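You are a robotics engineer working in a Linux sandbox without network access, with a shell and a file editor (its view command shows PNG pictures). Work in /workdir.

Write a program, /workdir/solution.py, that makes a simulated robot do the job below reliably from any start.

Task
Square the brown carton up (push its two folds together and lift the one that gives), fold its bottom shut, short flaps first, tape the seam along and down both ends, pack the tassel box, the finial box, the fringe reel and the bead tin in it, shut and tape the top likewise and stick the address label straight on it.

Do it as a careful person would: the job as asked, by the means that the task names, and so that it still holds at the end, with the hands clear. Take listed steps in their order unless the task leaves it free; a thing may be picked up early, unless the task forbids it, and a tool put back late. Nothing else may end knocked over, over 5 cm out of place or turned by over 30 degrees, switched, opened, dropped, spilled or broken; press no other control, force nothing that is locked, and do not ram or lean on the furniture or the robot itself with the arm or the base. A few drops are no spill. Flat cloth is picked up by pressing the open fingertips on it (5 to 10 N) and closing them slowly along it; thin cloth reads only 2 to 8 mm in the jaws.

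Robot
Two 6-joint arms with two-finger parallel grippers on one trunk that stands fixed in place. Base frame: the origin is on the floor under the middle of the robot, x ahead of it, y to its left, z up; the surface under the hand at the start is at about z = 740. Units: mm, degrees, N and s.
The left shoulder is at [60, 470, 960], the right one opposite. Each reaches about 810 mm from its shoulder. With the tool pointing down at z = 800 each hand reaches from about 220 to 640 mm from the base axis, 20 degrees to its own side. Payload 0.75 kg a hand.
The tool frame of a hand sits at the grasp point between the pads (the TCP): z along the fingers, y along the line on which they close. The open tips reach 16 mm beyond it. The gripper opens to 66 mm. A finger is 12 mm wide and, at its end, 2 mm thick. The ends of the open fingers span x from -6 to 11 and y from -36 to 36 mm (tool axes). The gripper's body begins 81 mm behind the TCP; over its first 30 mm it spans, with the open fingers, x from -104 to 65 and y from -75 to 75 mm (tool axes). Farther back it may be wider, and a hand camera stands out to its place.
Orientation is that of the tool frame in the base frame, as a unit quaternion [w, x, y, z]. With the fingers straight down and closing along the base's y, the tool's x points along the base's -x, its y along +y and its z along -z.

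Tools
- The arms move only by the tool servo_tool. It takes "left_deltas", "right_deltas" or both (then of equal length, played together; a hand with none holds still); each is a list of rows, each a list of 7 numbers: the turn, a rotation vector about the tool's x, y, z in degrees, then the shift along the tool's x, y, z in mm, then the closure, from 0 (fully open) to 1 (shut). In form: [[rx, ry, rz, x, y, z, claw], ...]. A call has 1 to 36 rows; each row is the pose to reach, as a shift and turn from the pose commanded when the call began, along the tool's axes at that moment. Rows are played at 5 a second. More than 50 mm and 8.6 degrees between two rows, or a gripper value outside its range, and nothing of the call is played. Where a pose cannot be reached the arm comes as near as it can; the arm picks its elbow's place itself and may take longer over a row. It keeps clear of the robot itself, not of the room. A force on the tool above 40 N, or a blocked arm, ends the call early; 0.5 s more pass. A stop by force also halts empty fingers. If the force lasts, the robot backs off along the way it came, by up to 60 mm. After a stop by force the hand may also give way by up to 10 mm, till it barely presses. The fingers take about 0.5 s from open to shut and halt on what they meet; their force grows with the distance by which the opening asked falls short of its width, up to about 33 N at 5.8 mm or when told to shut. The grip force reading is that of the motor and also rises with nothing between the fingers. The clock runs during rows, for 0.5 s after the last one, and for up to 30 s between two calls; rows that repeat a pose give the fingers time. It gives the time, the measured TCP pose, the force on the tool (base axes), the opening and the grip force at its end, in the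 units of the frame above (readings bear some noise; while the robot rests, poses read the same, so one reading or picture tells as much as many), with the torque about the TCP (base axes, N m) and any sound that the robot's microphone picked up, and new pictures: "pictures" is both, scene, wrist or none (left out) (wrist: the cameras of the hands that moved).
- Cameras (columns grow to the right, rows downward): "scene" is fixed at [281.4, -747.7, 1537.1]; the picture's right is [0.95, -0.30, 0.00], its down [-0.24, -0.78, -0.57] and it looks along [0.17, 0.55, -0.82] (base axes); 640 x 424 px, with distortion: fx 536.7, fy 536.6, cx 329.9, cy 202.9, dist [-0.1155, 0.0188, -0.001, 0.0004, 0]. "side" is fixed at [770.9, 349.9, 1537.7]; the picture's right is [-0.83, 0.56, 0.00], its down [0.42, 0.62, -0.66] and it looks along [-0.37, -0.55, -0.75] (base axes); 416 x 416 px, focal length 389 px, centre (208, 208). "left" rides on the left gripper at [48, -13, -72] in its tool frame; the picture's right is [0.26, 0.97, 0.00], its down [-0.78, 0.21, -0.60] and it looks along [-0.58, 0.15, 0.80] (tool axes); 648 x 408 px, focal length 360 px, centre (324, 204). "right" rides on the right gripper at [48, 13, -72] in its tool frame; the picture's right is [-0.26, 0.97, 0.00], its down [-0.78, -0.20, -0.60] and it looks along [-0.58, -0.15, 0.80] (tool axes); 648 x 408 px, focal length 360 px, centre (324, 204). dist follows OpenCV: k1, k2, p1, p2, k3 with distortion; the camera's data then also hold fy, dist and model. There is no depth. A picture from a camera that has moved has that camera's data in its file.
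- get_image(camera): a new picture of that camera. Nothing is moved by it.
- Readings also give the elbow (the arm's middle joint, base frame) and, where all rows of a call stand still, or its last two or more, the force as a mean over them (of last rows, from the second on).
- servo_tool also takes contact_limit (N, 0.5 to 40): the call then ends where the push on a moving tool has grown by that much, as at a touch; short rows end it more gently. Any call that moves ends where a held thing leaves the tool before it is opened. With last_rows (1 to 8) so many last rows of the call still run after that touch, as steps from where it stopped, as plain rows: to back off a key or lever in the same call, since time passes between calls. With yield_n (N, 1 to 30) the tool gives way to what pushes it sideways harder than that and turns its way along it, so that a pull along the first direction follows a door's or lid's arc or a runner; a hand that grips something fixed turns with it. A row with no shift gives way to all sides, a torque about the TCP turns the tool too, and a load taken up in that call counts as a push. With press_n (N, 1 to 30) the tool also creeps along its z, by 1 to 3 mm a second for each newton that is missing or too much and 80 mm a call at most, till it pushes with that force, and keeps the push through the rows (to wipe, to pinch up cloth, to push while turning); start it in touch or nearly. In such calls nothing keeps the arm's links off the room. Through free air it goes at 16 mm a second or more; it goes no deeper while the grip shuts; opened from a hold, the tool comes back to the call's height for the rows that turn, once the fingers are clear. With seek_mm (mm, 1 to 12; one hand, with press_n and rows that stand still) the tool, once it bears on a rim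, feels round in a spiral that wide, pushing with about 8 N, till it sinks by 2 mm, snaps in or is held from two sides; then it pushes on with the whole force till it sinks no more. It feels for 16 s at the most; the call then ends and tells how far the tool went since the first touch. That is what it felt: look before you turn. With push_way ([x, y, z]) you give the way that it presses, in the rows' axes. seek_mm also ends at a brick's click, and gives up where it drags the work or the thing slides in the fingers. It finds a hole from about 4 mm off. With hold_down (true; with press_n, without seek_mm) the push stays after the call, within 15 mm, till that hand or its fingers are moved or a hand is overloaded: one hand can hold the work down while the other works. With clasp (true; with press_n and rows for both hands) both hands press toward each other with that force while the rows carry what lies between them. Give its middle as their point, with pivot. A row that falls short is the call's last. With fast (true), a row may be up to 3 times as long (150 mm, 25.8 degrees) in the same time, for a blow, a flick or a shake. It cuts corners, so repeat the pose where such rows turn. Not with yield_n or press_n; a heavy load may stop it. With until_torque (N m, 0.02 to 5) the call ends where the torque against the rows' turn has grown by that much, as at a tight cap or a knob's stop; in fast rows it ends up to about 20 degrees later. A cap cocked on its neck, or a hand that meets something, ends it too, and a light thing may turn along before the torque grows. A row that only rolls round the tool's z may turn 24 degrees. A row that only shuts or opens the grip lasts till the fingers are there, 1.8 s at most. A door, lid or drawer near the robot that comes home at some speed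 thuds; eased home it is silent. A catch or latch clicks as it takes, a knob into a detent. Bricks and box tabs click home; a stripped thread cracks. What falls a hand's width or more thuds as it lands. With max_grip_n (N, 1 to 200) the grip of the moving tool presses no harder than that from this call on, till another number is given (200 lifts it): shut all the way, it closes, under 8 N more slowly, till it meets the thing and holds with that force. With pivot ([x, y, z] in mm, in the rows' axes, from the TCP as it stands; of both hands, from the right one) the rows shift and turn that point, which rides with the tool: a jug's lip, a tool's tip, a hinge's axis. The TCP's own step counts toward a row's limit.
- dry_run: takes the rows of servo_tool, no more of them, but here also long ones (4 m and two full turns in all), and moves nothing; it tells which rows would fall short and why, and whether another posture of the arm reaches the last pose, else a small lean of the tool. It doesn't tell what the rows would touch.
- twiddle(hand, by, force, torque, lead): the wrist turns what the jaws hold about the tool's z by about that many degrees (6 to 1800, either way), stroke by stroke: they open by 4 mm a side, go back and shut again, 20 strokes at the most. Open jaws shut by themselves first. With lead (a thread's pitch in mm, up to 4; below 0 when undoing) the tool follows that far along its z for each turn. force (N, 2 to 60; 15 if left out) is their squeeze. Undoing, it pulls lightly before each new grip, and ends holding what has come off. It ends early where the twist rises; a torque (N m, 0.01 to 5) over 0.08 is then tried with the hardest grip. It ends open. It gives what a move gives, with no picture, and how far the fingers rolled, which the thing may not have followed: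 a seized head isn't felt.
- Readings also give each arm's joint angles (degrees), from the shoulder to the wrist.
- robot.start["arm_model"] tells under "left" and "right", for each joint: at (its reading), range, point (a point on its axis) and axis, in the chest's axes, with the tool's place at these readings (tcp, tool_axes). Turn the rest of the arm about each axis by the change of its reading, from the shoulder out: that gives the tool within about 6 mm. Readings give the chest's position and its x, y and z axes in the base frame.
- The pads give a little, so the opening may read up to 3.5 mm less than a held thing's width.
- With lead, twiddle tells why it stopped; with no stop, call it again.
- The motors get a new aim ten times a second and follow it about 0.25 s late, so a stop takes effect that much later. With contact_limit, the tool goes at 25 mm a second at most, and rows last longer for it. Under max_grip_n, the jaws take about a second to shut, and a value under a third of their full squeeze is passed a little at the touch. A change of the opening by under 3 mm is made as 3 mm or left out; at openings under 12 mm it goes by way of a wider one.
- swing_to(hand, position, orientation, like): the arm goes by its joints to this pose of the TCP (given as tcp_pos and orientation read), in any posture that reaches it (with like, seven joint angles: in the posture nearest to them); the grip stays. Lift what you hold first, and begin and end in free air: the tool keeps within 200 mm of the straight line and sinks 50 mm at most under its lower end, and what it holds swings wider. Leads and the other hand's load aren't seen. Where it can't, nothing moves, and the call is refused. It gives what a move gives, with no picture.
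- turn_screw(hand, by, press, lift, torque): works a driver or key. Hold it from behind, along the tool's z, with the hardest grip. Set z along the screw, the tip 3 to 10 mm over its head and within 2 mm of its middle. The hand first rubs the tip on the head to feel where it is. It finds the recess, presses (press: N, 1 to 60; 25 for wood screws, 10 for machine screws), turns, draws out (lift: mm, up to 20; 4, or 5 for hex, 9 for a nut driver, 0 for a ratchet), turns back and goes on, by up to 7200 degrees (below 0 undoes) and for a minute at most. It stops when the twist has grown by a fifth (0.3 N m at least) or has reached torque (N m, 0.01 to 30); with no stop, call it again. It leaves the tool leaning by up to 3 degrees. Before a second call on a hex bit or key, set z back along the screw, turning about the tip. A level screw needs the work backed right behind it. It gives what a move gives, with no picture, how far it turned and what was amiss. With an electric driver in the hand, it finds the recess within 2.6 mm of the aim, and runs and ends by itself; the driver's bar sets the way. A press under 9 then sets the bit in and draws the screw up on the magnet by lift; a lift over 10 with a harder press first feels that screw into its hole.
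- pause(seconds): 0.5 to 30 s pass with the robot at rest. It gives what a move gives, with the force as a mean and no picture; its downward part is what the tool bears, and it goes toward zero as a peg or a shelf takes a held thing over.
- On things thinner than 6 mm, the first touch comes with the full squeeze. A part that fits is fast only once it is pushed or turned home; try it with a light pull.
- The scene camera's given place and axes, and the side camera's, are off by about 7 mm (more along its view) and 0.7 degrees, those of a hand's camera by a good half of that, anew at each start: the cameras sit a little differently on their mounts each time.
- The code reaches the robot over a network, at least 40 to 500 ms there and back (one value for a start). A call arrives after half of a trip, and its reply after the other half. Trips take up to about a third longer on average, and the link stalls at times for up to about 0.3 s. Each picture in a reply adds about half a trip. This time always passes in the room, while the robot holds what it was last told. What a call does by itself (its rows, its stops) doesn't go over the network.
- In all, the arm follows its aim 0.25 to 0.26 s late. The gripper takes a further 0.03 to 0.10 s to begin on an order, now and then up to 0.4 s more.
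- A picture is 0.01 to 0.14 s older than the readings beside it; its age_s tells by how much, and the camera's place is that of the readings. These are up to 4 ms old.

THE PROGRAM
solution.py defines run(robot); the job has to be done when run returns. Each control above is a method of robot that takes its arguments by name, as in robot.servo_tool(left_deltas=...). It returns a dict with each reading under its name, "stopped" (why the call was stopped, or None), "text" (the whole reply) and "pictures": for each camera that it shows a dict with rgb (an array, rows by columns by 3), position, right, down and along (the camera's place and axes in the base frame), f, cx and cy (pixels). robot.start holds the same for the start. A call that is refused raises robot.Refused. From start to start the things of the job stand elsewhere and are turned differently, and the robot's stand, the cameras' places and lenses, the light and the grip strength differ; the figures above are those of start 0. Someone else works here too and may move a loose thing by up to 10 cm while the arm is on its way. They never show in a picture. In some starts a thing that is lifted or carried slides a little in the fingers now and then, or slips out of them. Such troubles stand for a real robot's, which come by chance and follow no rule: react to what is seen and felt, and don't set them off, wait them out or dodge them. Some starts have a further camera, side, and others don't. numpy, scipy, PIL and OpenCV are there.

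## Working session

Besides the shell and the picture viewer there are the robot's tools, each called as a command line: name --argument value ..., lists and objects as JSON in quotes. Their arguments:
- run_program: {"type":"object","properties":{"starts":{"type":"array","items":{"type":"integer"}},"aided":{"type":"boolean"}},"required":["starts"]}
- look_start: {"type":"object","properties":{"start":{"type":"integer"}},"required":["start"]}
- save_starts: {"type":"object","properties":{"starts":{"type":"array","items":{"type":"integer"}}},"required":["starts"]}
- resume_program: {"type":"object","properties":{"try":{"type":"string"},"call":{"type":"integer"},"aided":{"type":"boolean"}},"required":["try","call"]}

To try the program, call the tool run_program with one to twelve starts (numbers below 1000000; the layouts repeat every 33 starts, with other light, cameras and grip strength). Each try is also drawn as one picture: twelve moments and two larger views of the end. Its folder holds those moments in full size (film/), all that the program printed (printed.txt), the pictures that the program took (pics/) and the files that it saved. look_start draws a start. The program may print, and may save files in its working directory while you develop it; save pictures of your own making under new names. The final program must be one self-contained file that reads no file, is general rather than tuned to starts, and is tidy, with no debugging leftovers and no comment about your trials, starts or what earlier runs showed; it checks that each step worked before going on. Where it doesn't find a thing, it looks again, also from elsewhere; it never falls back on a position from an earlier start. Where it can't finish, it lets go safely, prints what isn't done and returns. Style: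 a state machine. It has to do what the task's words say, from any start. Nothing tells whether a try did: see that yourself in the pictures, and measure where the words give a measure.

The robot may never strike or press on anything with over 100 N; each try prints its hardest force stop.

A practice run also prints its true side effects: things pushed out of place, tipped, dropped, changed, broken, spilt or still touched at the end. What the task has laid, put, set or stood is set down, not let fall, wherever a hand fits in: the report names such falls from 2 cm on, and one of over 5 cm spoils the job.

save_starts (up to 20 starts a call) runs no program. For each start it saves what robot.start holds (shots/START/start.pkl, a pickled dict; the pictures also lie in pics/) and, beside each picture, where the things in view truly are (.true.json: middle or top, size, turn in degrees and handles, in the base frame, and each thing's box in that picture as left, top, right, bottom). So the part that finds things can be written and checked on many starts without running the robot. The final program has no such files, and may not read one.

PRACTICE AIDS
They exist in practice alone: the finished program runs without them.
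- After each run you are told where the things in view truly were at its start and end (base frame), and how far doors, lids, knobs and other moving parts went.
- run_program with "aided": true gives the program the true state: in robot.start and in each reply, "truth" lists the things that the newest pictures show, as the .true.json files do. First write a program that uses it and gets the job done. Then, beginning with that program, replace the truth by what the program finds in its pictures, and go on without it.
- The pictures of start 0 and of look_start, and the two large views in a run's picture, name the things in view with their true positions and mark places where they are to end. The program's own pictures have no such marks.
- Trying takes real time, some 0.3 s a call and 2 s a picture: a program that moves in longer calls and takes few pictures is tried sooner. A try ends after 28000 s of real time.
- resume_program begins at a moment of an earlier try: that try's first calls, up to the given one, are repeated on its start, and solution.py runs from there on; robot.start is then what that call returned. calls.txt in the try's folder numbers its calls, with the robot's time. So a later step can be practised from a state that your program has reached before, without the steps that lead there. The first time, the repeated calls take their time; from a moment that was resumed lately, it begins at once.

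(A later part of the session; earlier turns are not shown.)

```bash
cd /workdir && wc -l src/*.py && cat src/50_tape.py
```

```text
   157 src/10_geometry.py
   416 src/20_arms.py
   296 src/30_seeing.py
    84 src/35_things.py
    95 src/38_survey.py
    70 src/39_scene.py
   270 src/40_carton.py
   179 src/50_tape.py
   118 src/60_goods.py
    79 src/70_label.py
   131 src/80_places.py
   427 src/85_job.py
  2322 total
# ---------------------------------------------------------------- the tape gun
# The gun's frame, as it lies on its side: x to the nose, z up.

ROLLER = vec(141.5, -50.5, 0)
ROLLER_RADIUS = 12.0
GUN_WEIGHT = 4.5
GUN_HEIGHT = 29.0  # of its frame over the table
WALL_PRESS, TOP_PRESS = {-1: 6.0, 1: 7.0}, 9.5  # N on the right end, the left end and the flaps
GUN_BALLS = np.array([(35, 10, 0, 56), (100, -25, 0, 36), (140, -50, 0, 26), (-90, -17, 0, 18), (-138, -17, 0, 18)])
HANDLE_HOLD, HANDLE_LEAN = (-39, -17, -17.5), 48.0  # so the hand's body bears on the handle if the nose droops
HANDLE_WIDTH, HANDLE_TOP = 22.0, 20.5  # the second is z of fingertips that rest on it
GUN_GRIP = tip_at(HANDLE_HOLD, aim(0, HANDLE_LEAN, 180))  # the hand's pose in the gun's frame
WALL_RUN, LEG = LENGTH / 2 + CARD + ROLLER_RADIUS, -50.0  # x of the roller on an end wall, and z at the strip's ends


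def gun_joints(arm, gun):
    """The joint angles for taking the gun, with the wrist bent the way that taping needs."""
    for twist in sorted(range(-12, 13, 2), key=abs):
        tracks = arm.postures([gun.shifted(GUN_HEIGHT * UP) @ tip_at(HANDLE_HOLD, aim(twist, HANDLE_LEAN, 180))])
        q = max((track[0] for track in tracks), key=lambda q: q[4])
        if q[4] > 15 and arm.room(q) > 2:
            return q
    raise Trouble("the tape gun is out of reach")


def hover_over_gun(robot, gun):
    arm = robot.right
    q = gun_joints(arm, gun)
    robot.reach({"right": Way(arm.hover(q, 200), OPENING)})
    robot.go(arm, arm.hover(q, 130), arm.hover(q, 75), speed=120)
    return arm


def feel_handle(robot, gun):
    """Lowers the right fingertips onto the gun's handle; gives by how much it lies higher than it seems to."""
    arm = robot.right
    resting = arm.true_pose(gun_joints(arm, gun)).shifted((HANDLE_TOP - HANDLE_HOLD[2]) * UP)
    robot.go(arm, Way(resting.shifted(25 * UP), 14), speed=50)
    bearing = []
    for height in range(12, -16, -3):
        robot.move({"right": Way(resting.shifted(height * UP))}, {"rows": 1}, speed=30)
        bearing.append(arm.lag[2] + arm.force[2] / 3)
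        if bearing[-1] > bearing[0] + 3.5:
            higher = arm.pose.p[2] - resting.p[2]
            robot.go(arm, resting.shifted(25 * UP), speed=50)
            robot.set_gap(arm, OPENING)
            return higher
    raise Trouble("the tape gun's handle is not to be felt")


def lower_to(robot, arm, pose):
    """Sinks to a pose in two steps, and makes up in the second for what the first fell short."""
    robot.move({arm.name: Way(pose.shifted(8 * UP))}, {"rows": 1}, speed=50)
    robot.move({arm.name: Way(pose.shifted(-np.clip(arm.lag[2], -3, 3) * UP))}, {"rows": 1}, speed=30)


def take_gun(robot, gun):
    """Takes the gun from under the right hand."""
    arm = robot.right
    q = gun_joints(arm, gun)
    lower_to(robot, arm, arm.true_pose(q))
    robot.move({"right": Way(gap=20), "rows": 6}, {"right": Way(gap=0)}, {"rows": 4})
    if abs(arm.gap - HANDLE_WIDTH) > 5:
        let_go(robot, arm, OPENING)
        raise Trouble("the tape gun is not in the fingers")
    in_hand = GUN_GRIP.inverse()
    arm.held, arm.load, arm.point = HANDLE_WIDTH, (GUN_WEIGHT, in_hand((10, 0, 0))), in_hand(ROLLER)
    arm.carried = np.column_stack([in_hand(GUN_BALLS[:, :3]), GUN_BALLS[:, 3]])
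    robot.go(arm, *(arm.hover(q, height) for height in (25, 60, 120, 250)), speed=120)


def roller_way(seam, grip, x, z, tilt, normal=0.0, press=0.0, pull=0.0, skew=0.0):
    """The roller's axis at x, z from the middle of the shut face, the handle `tilt` over the way it goes."""
    c, s = cos_sin(tilt)
    axes = rot_z(skew) @ np.array([[-c, -s, 0], [0, 0, 1], [-s, c, 0]])
    gun = Pose(vec(x, 0, z + CARD / 2) - axes @ ROLLER, axes)
    c, s = cos_sin(normal)
    return Way(seam @ gun @ grip, push=seam.R @ (press * vec(c, 0, -s) + pull * vec(s, 0, c)))


def wall_tilts(arm, seam):
    """The gun's tilts at the upper edges of both end walls, as square to them as the arm reaches, or else None."""
    def reached(x, z, tilts):
        for tilt in tilts:
            if max(arm.room(track[0]) for track in arm.postures([roller_way(seam, GUN_GRIP, x, z, tilt).pose])) > 9:
                return tilt
        return None

    return reached(-WALL_RUN, 8, range(144, 131, -3)), reached(WALL_RUN + 10, -4, range(18, 31, 3))


def steady_way(seam, height, push=0.0, brace=0.0):
    """The left fingertips on the far long flap, out of the gun's way."""
    return Way(seam @ tip_at((75, -62, height + 7), aim(125, 48)), gap=20, push=seam.R @ vec(brace, 0, -push))


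def tape_seam(robot, seam, rack, droop):
    """One strip: up the right end, along the seam and down the left end, where lifting the gun cuts it.

    Tells whether the tape was heard to unwind on each face, and not to tear between them. The roller has to lie flat,
    so it allows for the angle by which the end walls are racked and for that by which the gun may droop.
    The gun twists in the fingers unless it pushes lengthwise, so it is turned in the air at each edge.
    """
    def roller(x, z, tilt, *push):
        return roller_way(seam, grip, x, z, tilt, *push, skew=rack * (abs(tilt - 84) > 30))

    def on_wall(side, z, tilt):
        return roller(side * (WALL_RUN - yielded[side]), z, tilt, 90 + 90 * side, WALL_PRESS[side])

    def follow(side):
        """The grip and the carton give way, which would take the push off the roller."""
        yielded[side] = np.clip(yielded[side] - side * right.lag @ along - 2, -3, 10)

    left, right, along, yielded = robot.left, robot.right, seam.R[:, 0], {-1: 0, 1: 0}
    grip = Pose(HANDLE_HOLD, rot_y(-droop)) @ Pose(-vec(*HANDLE_HOLD)) @ GUN_GRIP
    wall, top, (first, last) = WALL_RUN, ROLLER_RADIUS, wall_tilts(right, seam)
    low, end = min(first - 4, 132), max(last + 2, 28)
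    robot.travel(right=[roller(-155, 70, 100), roller(-wall, LEG, low), roller(0, top, 80), roller(wall, LEG, end)])
    robot.go(right, roller(-162, 0, low - 10), roller(-150, LEG, low))
    holding, _ = left.pose((0, 0, TIP)), robot.sounds()
    robot.move({"right": roller(-wall, LEG, low)}, {"right": on_wall(-1, LEG, low), "rows": 4}, speed=30)
    follow(-1)
    robot.move({"right": on_wall(-1, LEG, low), "rows": 3},
               {"right": on_wall(-1, -34, low + (first - low) / 3)}, speed=30)
    begun = robot.sounds()[-1:] == ["rip"]
    robot.go(right, on_wall(-1, 0, first), speed=30)
    robot.go(right, roller(-126, 14, first, 0, 2.5), roller(-116, 26, first - 6), speed=30)
    seam = seam.shifted(along * 0.6 * np.clip((left.pose((0, 0, TIP)) - holding) @ along, -12, 12))
    robot.go(right, roller(-112, 27, 84), roller(-111, 23, 84))
    robot.move({"right": roller(-111, top, 84, 90, TOP_PRESS), "rows": 5}, {"rows": 2},
               {"right": roller(-10, top, 80, 90, TOP_PRESS, 0.5)}, speed=40)
    longer = (seam.inverse() @ right.pose @ grip.inverse())(ROLLER)[2] - top - CARD / 2
    grip = grip.shifted(vec(-np.clip(longer, -6, 6), 0, 0))
    robot.go(left, hold_way(seam, 30, ASTRIDE), steady_way(seam, 30), steady_way(seam, 0), speed=100)
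    robot.move({"left": steady_way(seam, 0, 22), "rows": 3}, {"right": roller(110, top, 78, 90, TOP_PRESS, 0.5)},
               {"right": roller(128, 9, 78, 90, 7, 0.5)}, {"right": roller(146, 6, 78)}, speed=40)
    robot.go(right, roller(146, -4, last))
    robot.move({"right": roller(wall, -4, last), "rows": 2},
               {"right": on_wall(1, -4, last), "left": steady_way(seam, 0, 22, 2), "rows": 5}, {"rows": 1}, speed=30)
    follow(1)
    robot.move({"right": on_wall(1, -4, last), "rows": 2}, {"right": on_wall(1, -12, last + 1)}, speed=30)
    across = robot.sounds()
    follow(1)
    robot.go(right, on_wall(1, -34, end - (end - last) / 3), speed=30)
    down = robot.sounds()
    follow(1)
    robot.move({"right": on_wall(1, LEG, end)}, {"rows": 2}, speed=30)
    further = robot.sounds()
    robot.move({"right": roller(148, LEG + 5, end + 4), "left": steady_way(seam, 0, 10), "rows": 3},
               {"right": roller(164, -20, 45)}, {"right": roller(162, 45, 55)}, {"right": roller(90, 110, 70)},
               {"right": roller(-20, 140, 85), "left": steady_way(seam, 80)}, speed=120)
    return begun and across.count("rip") > 4 and "rip" in down + further and "snap" not in across + down


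def return_gun(robot, gun):
    arm = robot.right
    q = gun_joints(arm, gun)
    robot.reach({"right": Way(arm.hover(q, 250))})
    robot.go(arm, *(arm.hover(q, height) for height in (120, 60, 25)), speed=120)
    lower_to(robot, arm, arm.true_pose(q))
    let_go(robot, arm, OPENING)
    robot.go(arm, *(arm.hover(q, height) for height in (25, 60, 120, 200)), speed=120)


def tape_share(shots, seam):
    """Of the spots along the seam and down its ends that face a camera, the share that are as red as tape."""
    def redness(shot, point, offsets):
        red, green, _ = np.median(shot.colours(shot.project(seam(vec(*point) + np.outer(offsets, (0, 1, 0))))), axis=0)
        return np.log((red + 0.01) / (green + 0.01))

    def shows(shot, point):
        strip = min(redness(shot, point, side * np.arange(3, 10)) for side in (-1, 1))
        return strip > redness(shot, point, np.r_[-58:-42, 42:58]) + 0.035

    spots = [((x, 0, CARD), UP) for x in range(-110, 111, 10)]
    spots += [((side * (LENGTH / 2 + CARD), 0, -down), vec(side, 0, 0)) for side in (-1, 1) for down in (15, 25, 35)]
    votes = [[shows(shot, point) for shot in shots if unit(seam.inverse()(shot.camera().p) - point) @ normal > 0.28]
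             for point, normal in spots]
    return sum(map(any, votes)) / max(sum(map(bool, votes)), 1)
```

```bash
cd /workdir && cat src/85_job.py
```

```text
# ---------------------------------------------------------------- the job

FOLD_PUSH = 17.0  # N at the first try
STARTED = 10.0  # degrees between the walls, from which a light push opens them further
SQUARED = 60.0  # degrees between the walls, from which the clasp does the rest
DROOPS = (2, 2, 4, 0)  # degrees of the gun in the fingers that each strip on a seam allows for
TRIES = 4  # at a step
DRAGS = 6  # of the flat carton
MOST_TROUBLES = 12


class Job:
    """A state machine. A state acts, checks and names the next state; after a trouble it comes again."""

    def __init__(self, link):
        self.robot = Robot(link)
        self.scene = Scene(self.robot)
        self.table = self.plan = self.gun_home = self.gun_level = self.hold = self.picked_at = self.label_grip = None
        self.doubts = []  # the looks that the carton may have since it was handled
        self.shots = []  # the last pictures of it
        self.packed, self.gun_out = [], False
        self.tries = Counter()
        self.begin("bottom")

    def begin(self, end):
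        self.end = end  # of the carton, which is to be closed next
        self.short, self.rests = 0, dict.fromkeys(HANDS, 0)  # the angles of its short flaps and of each hand's long one
        self.level = False  # the short flaps are taken to lie low enough for the long ones
        self.unbroken = False  # a strip of tape has been heard to run all the way

    def run(self):
        state, troubles = self.survey, 0
        try:
            while state:
                try:
                    state = state()
                except Trouble as why:
                    print(f"{state.__name__}: {why}")
                    troubles += 1
                    if troubles > MOST_TROUBLES:
                        raise GiveUp("too much has gone wrong")
                    self.recover()
        except GiveUp as why:
            print(f"Not done: the job from the step '{state.__name__}' at the carton's {self.end} on ({why}).")
            self.withdraw()

    def attempt(self, step, most=TRIES):
        self.tries[step, self.end] += 1
        if self.tries[step, self.end] > most:
            raise GiveUp(f"cannot {step}")
        return self.tries[step, self.end]

    def recover(self):
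        """Backs both hands out of whatever they were doing."""
        robot = self.robot
        for arm in robot.arms.values():
            if not arm.held and arm.gap > arm.gap_goal + 8:
                with suppress(Trouble):
                    let_go(robot, arm, OPENING)
        with suppress(Trouble):
            robot.move({name: Way(arm.pose @ Pose((0, 0, -20))) for name, arm in robot.arms.items()}, speed=60)
        for arm in robot.arms.values():
            with suppress(Trouble):
                rise = min(1000 - arm.pose.p[2], 200)
                robot.go(arm, *(arm.hover(arm.goal, share * rise) for share in (0.3, 0.6, 1)), speed=100)
                robot.swing(arm, arm.read)

    def withdraw(self):
        """Puts down what is held and takes the hands away."""
        for _ in range(3):
            self.recover()
            with suppress(Trouble):
                if self.holding():
                    self.set_aside()
                if self.holding_gun():
                    self.lay_gun_down()
                break
        for arm in self.robot.arms.values():
            with suppress(Trouble):
                if not arm.held:
                    stand_by(self.robot, arm)

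    # The carton

    def carton(self):
        """The carton; the free hands look at it anew if it has been handled."""
        if self.doubts:
            robot, middle = self.robot, np.vstack(self.scene["carton"].parts()).mean(0)
            free = [arm for arm in robot.arms.values() if not arm.busy]
            self.shots = []
            if len(free) == 1:
                self.shots += look_from(robot, **{free[0].name: carton_view(robot, free[0], middle, -50, 130, 420)})
            self.shots += look_from(robot, **{arm.name: carton_view(robot, arm, middle) for arm in free})
            if not self.scene.see("carton", self.shots, self.doubts):
                self.shots = self.scene.search("carton", self.doubts)
            self.doubts = []
        return self.scene["carton"]

    def expect(self, place, *looks):
        self.scene.note("carton", Thing(looks[0], *place[:3]))
        self.doubts = list(looks)

    def standing(self, shut=False):
        """The standing carton's look, with the long flaps shut or at rest."""
        return standing_look(self.end, self.short, *((90, 90) if shut else self.rests.values()))

    def stance(self):
        carton = self.carton()
        return stance_of(carton.look.up, *carton.values[:4])

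    def is_at(self, place, within):
        return (np.abs(self.carton().values[:3] - place) <= within).all()

    def is_shut(self):
        seam = seam_of(self.stance())
        shut = is_shut(self.shots[-1], seam)
        self.scene.see("carton", self.shots, [self.standing(shut)])
        return shut

    def bring_to(self, place, within=(14, 14, 6)):
        """Slides the standing carton to a place."""
        while not self.is_at(place, within):
            self.attempt("slide the carton", 10)
            look, start = self.carton().look, self.stance()
            self.doubts = [look]
            slide_carton(self.robot, start, stance_of(self.end, *place))
            self.expect(place, look)

    # The goods

    def holding(self):
        return self.hold is not None and self.hold.arm.held > 0 and not self.holding_gun()

    def fetch(self, name):
        def hover(place):
            self.hold = hold_for(self.robot, name, place)
            stand_by(self.robot, self.robot.other(self.hold.arm))
            self.hold.hover(place)
            return self.hold.arm

        if not self.holding():
            self.picked_at = self.scene.approach(name, hover)
            self.hold.pick(self.picked_at)

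    @contextmanager
    def carrying(self):
        """The good that is held is no thing on the table, unless it slips: then it is taken to lie under the hand."""
        name, look = self.hold.name, LOOKS[self.hold.name]
        self.scene.forget(name)
        try:
            yield
        except Slip:
            self.scene.note(name, Thing(look, *self.hold.arm.pose.p[:2], self.picked_at.yaw))
            raise

    def set_aside(self):
        """Puts the good that is held where the work leaves it alone, or back if that has not worked.

        The right hand only hands it on.
        """
        hold = self.hold
        hold.tries += 1
        place = self.plan.parking(hold, self.picked_at.p, self.table) if hold.tries % 2 else self.picked_at
        with self.carrying():
            hold.put(place)
        self.scene.note(hold.name, Thing(LOOKS[hold.name], *place.p[:2], place.yaw))
        if hold.tries > 1:
            self.scene.confirm([name for name in GOODS if name not in self.packed])

    # The tape gun

    def holding_gun(self):
        return self.robot.right.held == HANDLE_WIDTH

    def fetch_gun(self):
        robot, scene = self.robot, self.scene
        gun = scene.approach("tape gun", lambda place: hover_over_gun(robot, place))
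        self.gun_home, self.gun_out = self.gun_home or scene["tape gun"], True
        self.gun_level = feel_handle(robot, gun) * UP
        take_gun(robot, gun.shifted(self.gun_level))
        scene.forget("tape gun")

    def lay_gun_down(self):
        self.scene.forget("tape gun")
        return_gun(self.robot, self.gun_home.place.shifted(self.gun_level))
        self.scene.note("tape gun", self.gun_home)
        self.gun_out = False

    # The label

    def label_left_behind(self, shots):
        feeder = self.scene["label"]
        label = locate(shots, [feeder.look], self.scene.others("label"), feeder.values)
        return label is not None and label.place.apart(feeder.place)[0] < 20

    # The states

    def survey(self):
        self.attempt("make out the things on the table", 2)
        robot, scene = self.robot, self.scene
        for arm in robot.arms.values():
            robot.swing(arm, arm.read)
        shots = look_round(robot)
        for name, thing in calibrate(shots, list(robot.arms.values())).items():
            scene.note(name, thing)
        for name in LOOKS:
            if name not in scene.things:
                scene.search(name)
        self.table = table_in(shots, scene.things.values())
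        return self.make_room

    def make_room(self):
        """Sets aside the goods that are in the way."""
        self.carton()
        self.plan = plan = Plan(self.scene)
        plan.choose_opening()
        if not self.holding() and not plan.in_the_way():
            self.scene.confirm(GOODS)
        names = [name for name in plan.in_the_way() if self.tries[f"set the {name} aside", self.end] < TRIES]
        if not self.holding() and not names:
            return self.draw_near
        name = self.hold.name if self.holding() else names[0]
        self.attempt(f"set the {name} aside", 2 * TRIES)
        self.fetch(name)
        self.set_aside()
        return self.make_room

    def draw_near(self):
        """Draws the flat carton to where both hands can open it."""
        if self.doubts:
            return self.make_room
        carton, plan = self.carton(), self.plan
        if not plan.drag or self.tries["drag the carton", self.end] == DRAGS:
            return self.square_up
        self.attempt("drag the carton", DRAGS)
        self.doubts = [carton.look]
        self.expect(drag_carton(self.robot, carton.values[:3], plan.drag), lying_look(FLAT, 1))
        return self.draw_near

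    def square_up(self):
        carton = self.carton()
        wall = carton.values[3]
        if wall > SQUARED:
            return self.stand_up
        if wall < STARTED:
            tries = self.attempt("make the folds give", 6)
            self.doubts = looks = [lying_look(angle, 8) for angle in (20, 4)]
            start_folds(self.robot, carton.place, max(wall, FLAT), min(FOLD_PUSH + 4 * (tries - 1), 32))
        else:
            self.attempt("square the carton up")
            self.doubts = looks = [lying_look(angle, 10) for angle in (74, 45, 20)]
            square_carton(self.robot, carton.place, wall)
        self.expect(carton.values, *looks)
        return self.square_up

    def stand_up(self):
        """The clasp also makes the carton truly square."""
        carton = self.carton()
        slant = abs(carton.values[3] - 90)
        if carton.look.up == "bottom" and slant < 10 and self.is_at(STANDING_PLACE, (25, 25, 12)):
            return self.fold_short
        if carton.look.up == "side" and carton.values[3] < SQUARED:
            return self.square_up
        self.attempt("stand the carton on its top", 6)
        start = self.stance()
        self.doubts = looks = [self.standing(), lying_look(74, 10)]
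        wide = 25 + 55 * np.tan(np.radians(slant))
        turn_carton(self.robot, start, stance_of("bottom", *STANDING_PLACE), (0, 180), (20, -15), wide)
        self.expect(STANDING_PLACE, *looks)
        return self.stand_up

    def fold_short(self):
        tries = self.attempt("fold the short flaps", 5)
        limp = self.end == "bottom" and not self.short
        if not limp:
            self.bring_to(STANDING_PLACE if self.end == "bottom" else PACKING_PLACE, (25, 25, 12))
        elif abs(self.carton().values[3] - 90) > 10 or not self.is_at(STANDING_PLACE, (25, 25, 12)):
            return self.stand_up
        place, seam = self.carton().values[:3], seam_of(self.stance())
        self.doubts = [self.standing(), *[standing_look("bottom", 0, 0, 0, 115)] * limp]
        if fold_short_flaps(self.robot, seam, limp, (0, -5, 5)[(tries - 1) % 3]):
            self.doubts[0] = standing_look(self.end, 90, 0, 0)
            if self.is_at(place, (25, 25, 12)):
                self.short, self.level = 90, True
                return self.fold_long
        return self.fold_short

    def fold_long(self):
        if not self.level and not any(self.rests.values()):
            return self.fold_short
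        self.attempt("fold the long flaps", 6)
        if self.doubts:
            self.doubts = [self.standing()]
        self.bring_to(self.plan.closing, (9, 9, 4))
        place, seam = self.carton().values[:3], seam_of(self.stance())
        self.doubts, self.level = [self.standing()], False
        fold_long_flaps(self.robot, seam, self.rests)
        self.expect(place + FOLD_DRIFT, self.standing(shut=True), self.standing())
        return self.tape

    def tape(self):
        """The left hand holds the long flaps down till the tape does."""
        if not self.robot.left.busy:
            return self.put_gun_back
        self.attempt("get at the seam", 7)
        if not self.is_shut():
            raise Trouble("the long flaps are not shut")
        seam, rack = seam_of(self.stance()), np.clip(0.8 * (90 - self.carton().values[3]), -3, 3)
        if None in wall_tilts(self.robot.right, seam):
            raise Trouble("the seam is out of the gun's reach")
        self.doubts = [self.standing(shut=True), self.standing()]
        self.fetch_gun()
        droop = DROOPS[self.attempt("tape the seam", len(DROOPS)) - 1]
        self.unbroken |= tape_seam(self.robot, seam, rack, droop)
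        return self.put_gun_back

    def put_gun_back(self):
        if self.gun_out:
            self.attempt("put the tape gun back", 6)
            stand_by(self.robot, self.robot.left)
            if not self.holding_gun():
                self.fetch_gun()
            self.lay_gun_down()
        self.doubts = [self.standing(shut=True), self.standing()]
        return self.check_tape

    def check_tape(self):
        """The strip has to show all the way; unless it was also heard to run unbroken, more of them are laid."""
        if not self.is_shut():
            return self.fold_long
        robot, seam, strips = self.robot, seam_of(self.stance()), self.tries["tape the seam", self.end]
        end_view = carton_view(robot, robot.right, seam((-60, 0, 0)), 90, 280, 220)
        share = tape_share(self.shots + look_from(robot, right=end_view), seam)
        whole = share > 0.92 if self.unbroken else share == 1 and strips > 2
        if whole or strips >= len(DROOPS):
            if not whole:
                print(f"Not done: the tape on the carton's {self.end} is not whole.")
            return self.turn_over if self.end == "bottom" else self.peel_label
        self.bring_to(self.plan.closing + FOLD_DRIFT, (12, 12, 4))
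        hold_down(robot, seam_of(self.stance()))
        self.doubts = [self.standing(shut=True)]
        return self.tape

    def turn_over(self):
        """The carton's outline is much the same whichever side is up, so the tape has to tell."""
        def tape_seen(look):
            fits = self.scene.see("carton", self.shots, [look])
            return fits and tape_share(self.shots, pose_of(self.stance()) @ BOTTOM_SEAM)

        place = self.plan.turning
        looks = [standing_look("top", 0, 0, 0), lying_look(90, 2, 90), self.standing(shut=True)]
        if self.doubts:
            self.carton()
            self.scene.see("carton", self.shots, [max(looks, key=lambda look: min(tape_seen(look), 0.5))])
        if self.carton().look.up == "top":
            self.begin("top")
            return self.pack
        self.attempt("turn the carton over")
        if self.carton().look.up == "bottom":
            self.bring_to(place, (20, 20, 6))
        start, self.doubts = self.stance(), looks
        turn_carton(self.robot, start, stance_of("top", *place), range(-30, 31, 10), (0, 25))
        self.expect(place, *looks)
        return self.turn_over

    def pack(self):
        for name in GOODS:
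            if name not in self.packed:
                self.attempt(f"pack the {name}", 5)
                if self.holding() and not self.is_at(PACKING_PLACE, (15, 15, 8)):
                    self.set_aside()
                self.bring_to(PACKING_PLACE, (15, 15, 8))
                stance = self.stance()
                self.fetch(name)
                if not self.hold.fit_to_stow:
                    self.set_aside()
                    return self.pack
                self.doubts = [self.standing()]
                self.hold.tries += 1
                with self.carrying():
                    stow(self.robot, name, stance, (0, 8, -6)[(self.hold.tries - 1) % 3])
                self.packed.append(name)
                return self.pack
        return self.fold_short

    def peel_label(self):
        robot, scene, self.hold = self.robot, self.scene, None
        spot = seam_of(self.stance()) @ LABEL_SPOT
        label = scene.approach("label", lambda place: hover_over_label(robot, place)).shifted(LABEL[2] * UP)
        self.label_grip, before, ease = label_grip(robot, label, spot)
        aside = self.plan.closing - (0, 50, 0)
        crowded = ease < 9 and self.carton().values[1] > aside[1] + 20
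        if crowded and self.plan.clearance(zones_at(aside, *CLOSING_ZONES)) > 5:
            self.bring_to(aside)
            return self.peel_label
        self.attempt("peel the label off")
        take_label(robot, label, self.label_grip, before)
        return self.lay_label

    def lay_label(self):
        self.attempt("stick the label on")
        spot = seam_of(self.stance()) @ LABEL_SPOT
        shot, held = show_label(self.robot, spot, self.label_grip)
        if not held and self.label_left_behind([shot]):
            self.robot.left.empty()
            return self.peel_label
        self.doubts = [self.standing(shut=True)]
        stick_label(self.robot, spot, self.label_grip)
        return self.check_label

    def check_label(self):
        robot, spot = self.robot, seam_of(self.stance()) @ LABEL_SPOT
        self.attempt("find the label")
        looks, expected = [sheet_look(spot.p[2])], (*spot.p[:2], spot.yaw)
        label = locate(self.shots, looks, (), expected)
        label = label or locate(look_from(robot, left=overview(robot, robot.left, spot.p)), looks, (), expected)
        if label and np.linalg.norm(label.values[:2] - spot.p[:2]) < 60:
            askew = abs(wrap(label.values[2] - spot.yaw, 90))
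            print("The job is done." if askew < 5 else f"Not done: the label is {askew:.0f} degrees askew.")
            return self.withdraw
        if self.label_left_behind(look_from(robot, left=overview(robot, robot.left, self.scene["label"].values))):
            return self.peel_label
        raise GiveUp("the label is neither on the carton nor on its feeder")


def run(robot):
    Job(robot).run()
```

```bash
cd /workdir && cat dev/t13.py && cat dev/t14.py && cat runs/084_start85/ck.txt 2>/dev/null | tail -60; ls runs | tail -15; cat dev/resume.txt; cat mk.sh
```

```text
# t13.py RUN:call .. : the moves of the strip that ended at that call, lags and forces along the seam
exec(open('/workdir/dev/off.py').read())
for a in sys.argv[1:]:
    run,n=a.split(':'); n=int(n); R=records(run); L={int(l[1:l.index(']')]):l.split('heard: ')[1].split("'")[0] for l in open(f'/workdir/runs/{run}/log.txt') if 'heard: ' in l}
    see=[l for l in open(f'/workdir/runs/{run}/log.txt') if 'see carton' in l and int(l[1:l.index(']')])<n][-1]; v=[float(x) for x in see.split('[')[2].split(']')[0].split()]
    M=rot_z(v[2]); print(a,v)
    for r in R:
        if r[0]=='move' and n-16<r[1]<=n and 'tape_seam' in r[2]:
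            d=r[4]['right']; l=r[4]['left']; print(r[1]-n,'lag',d['lag']@M,'turn',d['turn']@M,'F',(d['F']@M).round(),'q5',round(d['q'][4]),'g',round(d['gap'],1),'| left',l['lag']@M,L.get(r[1],''))
# t14.py globs : lags on the walls of all strips
exec(open('/workdir/dev/off.py').read())
rows=[]
for run in sorted(p.split('/')[-1] for g in sys.argv[1:] for p in glob.glob('/workdir/runs/'+g)):
    try: R=records(run); log=open(f'/workdir/runs/{run}/log.txt').read().split('\n')
    except Exception: continue
    N=lambda l:int(l[1:l.index(']')])
    for l in log:
        if re.search(r'tape_seam (True|False)',l):
            n=N(l); see=[x for x in log if 'see carton [' in x and N(x)<n][-1]; v=[float(x) for x in see.split('[')[2].split(']')[0].split()]; M=rot_z(v[2])
            D={r[1]-n:r[4]['right'] for r in R if r[0]=='move' and n-16<r[1]<=n}
            sh=[x.split()[-1][:4] for x in log if 'tape_share' in x and N(x)>n][:1]; fh=[x.split()[-1][:4] for x in log if 'feel_handle' in x and '!' not in x and N(x)<n][-1]
            snd={N(x)-n:''.join(w[0] for w in x.split('heard: ')[1].split("'")[0].split(', ')) for x in log if 'heard: ' in x and n-16<N(x)<=n}
            rows.append((run,n,'True' in l,float(sh[0]) if sh else 0,float(fh),{k:d['lag']@M for k,d in D.items()},{k:d['gap'] for k,d in D.items()},snd))
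pickle.dump(rows,open('/tmp/strips.pkl','wb'))
good=[r for r in rows if r[2] and r[3]==1]
print(len(rows),len(good))
for k in ():
    A=np.array([r[5][k] for r in good]); print(k,'x',np.percentile(A[:,0],[0,5,50,95,100]),'z',np.percentile(A[:,2],[0,5,50,95,100]),'gap',np.percentile([r[6][k] for r in good],[50,95,100]))
for r in rows:
    if not(r[2] and r[3]==1): print(r[0][:3]+r[0][9:],r[1],str(r[2])[0],r[3],'fh',r[4],' '.join(f'{k}:({r[5][k][0]:.0f},{r[5][k][2]:.0f},g{r[6][k]-21.8:.0f}){r[7].get(k,"")}' for k in (-13,-12,-11,-10,-8,-4,-3,-2,-1) if k in r[5]))
0 0.0 survey
23 32.5 make_room
34 75.3 make_room
44 93.3 make_room
48 99.2 draw_near
48 99.2 square_up
54 120.6 square_up
64 144.3 square_up
67 148.1 stand_up
72 167.2 stand_up
77 178.3 fold_short
84 203.3 fold_long
101 248.5 tape
137 333.2 put_gun_back
144 353.6 check_tape
152 370.9 tape
188 453.5 put_gun_back
196 474.0 put_gun_back
221 514.2 put_gun_back
243 553.5 check_tape
251 570.6 tape
286 652.3 put_gun_back
293 672.7 check_tape
299 684.5 turn_over
314 730.6 turn_over
317 736.2 pack
332 779.7 pack
345 806.7 pack
362 839.0 pack
375 865.3 pack
375 865.3 fold_short
385 887.8 fold_long
404 936.0 tape
441 1021.6 put_gun_back
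448 1042.0 check_tape
455 1058.3 tape
490 1137.9 put_gun_back
497 1158.1 check_tape
502 1168.6 peel_label
511 1186.0 lay_label
521 1213.0 check_label
082_start96
083_start69
084_start100
084_start101
084_start102
084_start103
084_start104
084_start105
084_start106
084_start107
084_start85
084_start97
084_start98
084_start99
solution_076.py
081_start69 211
#!/bin/bash
# mk.sh ['python line' | file].. : solution.py = sources + dev wrapper + extras
cd /workdir; (for f in src/[1-8]*.py dev/dev.py; do cat $f; echo; echo; done; for x in "$@"; do if [ -f "$x" ]; then cat "$x"; else echo "$x"; fi; done) > solution.py; python3 -m py_compile solution.py
```

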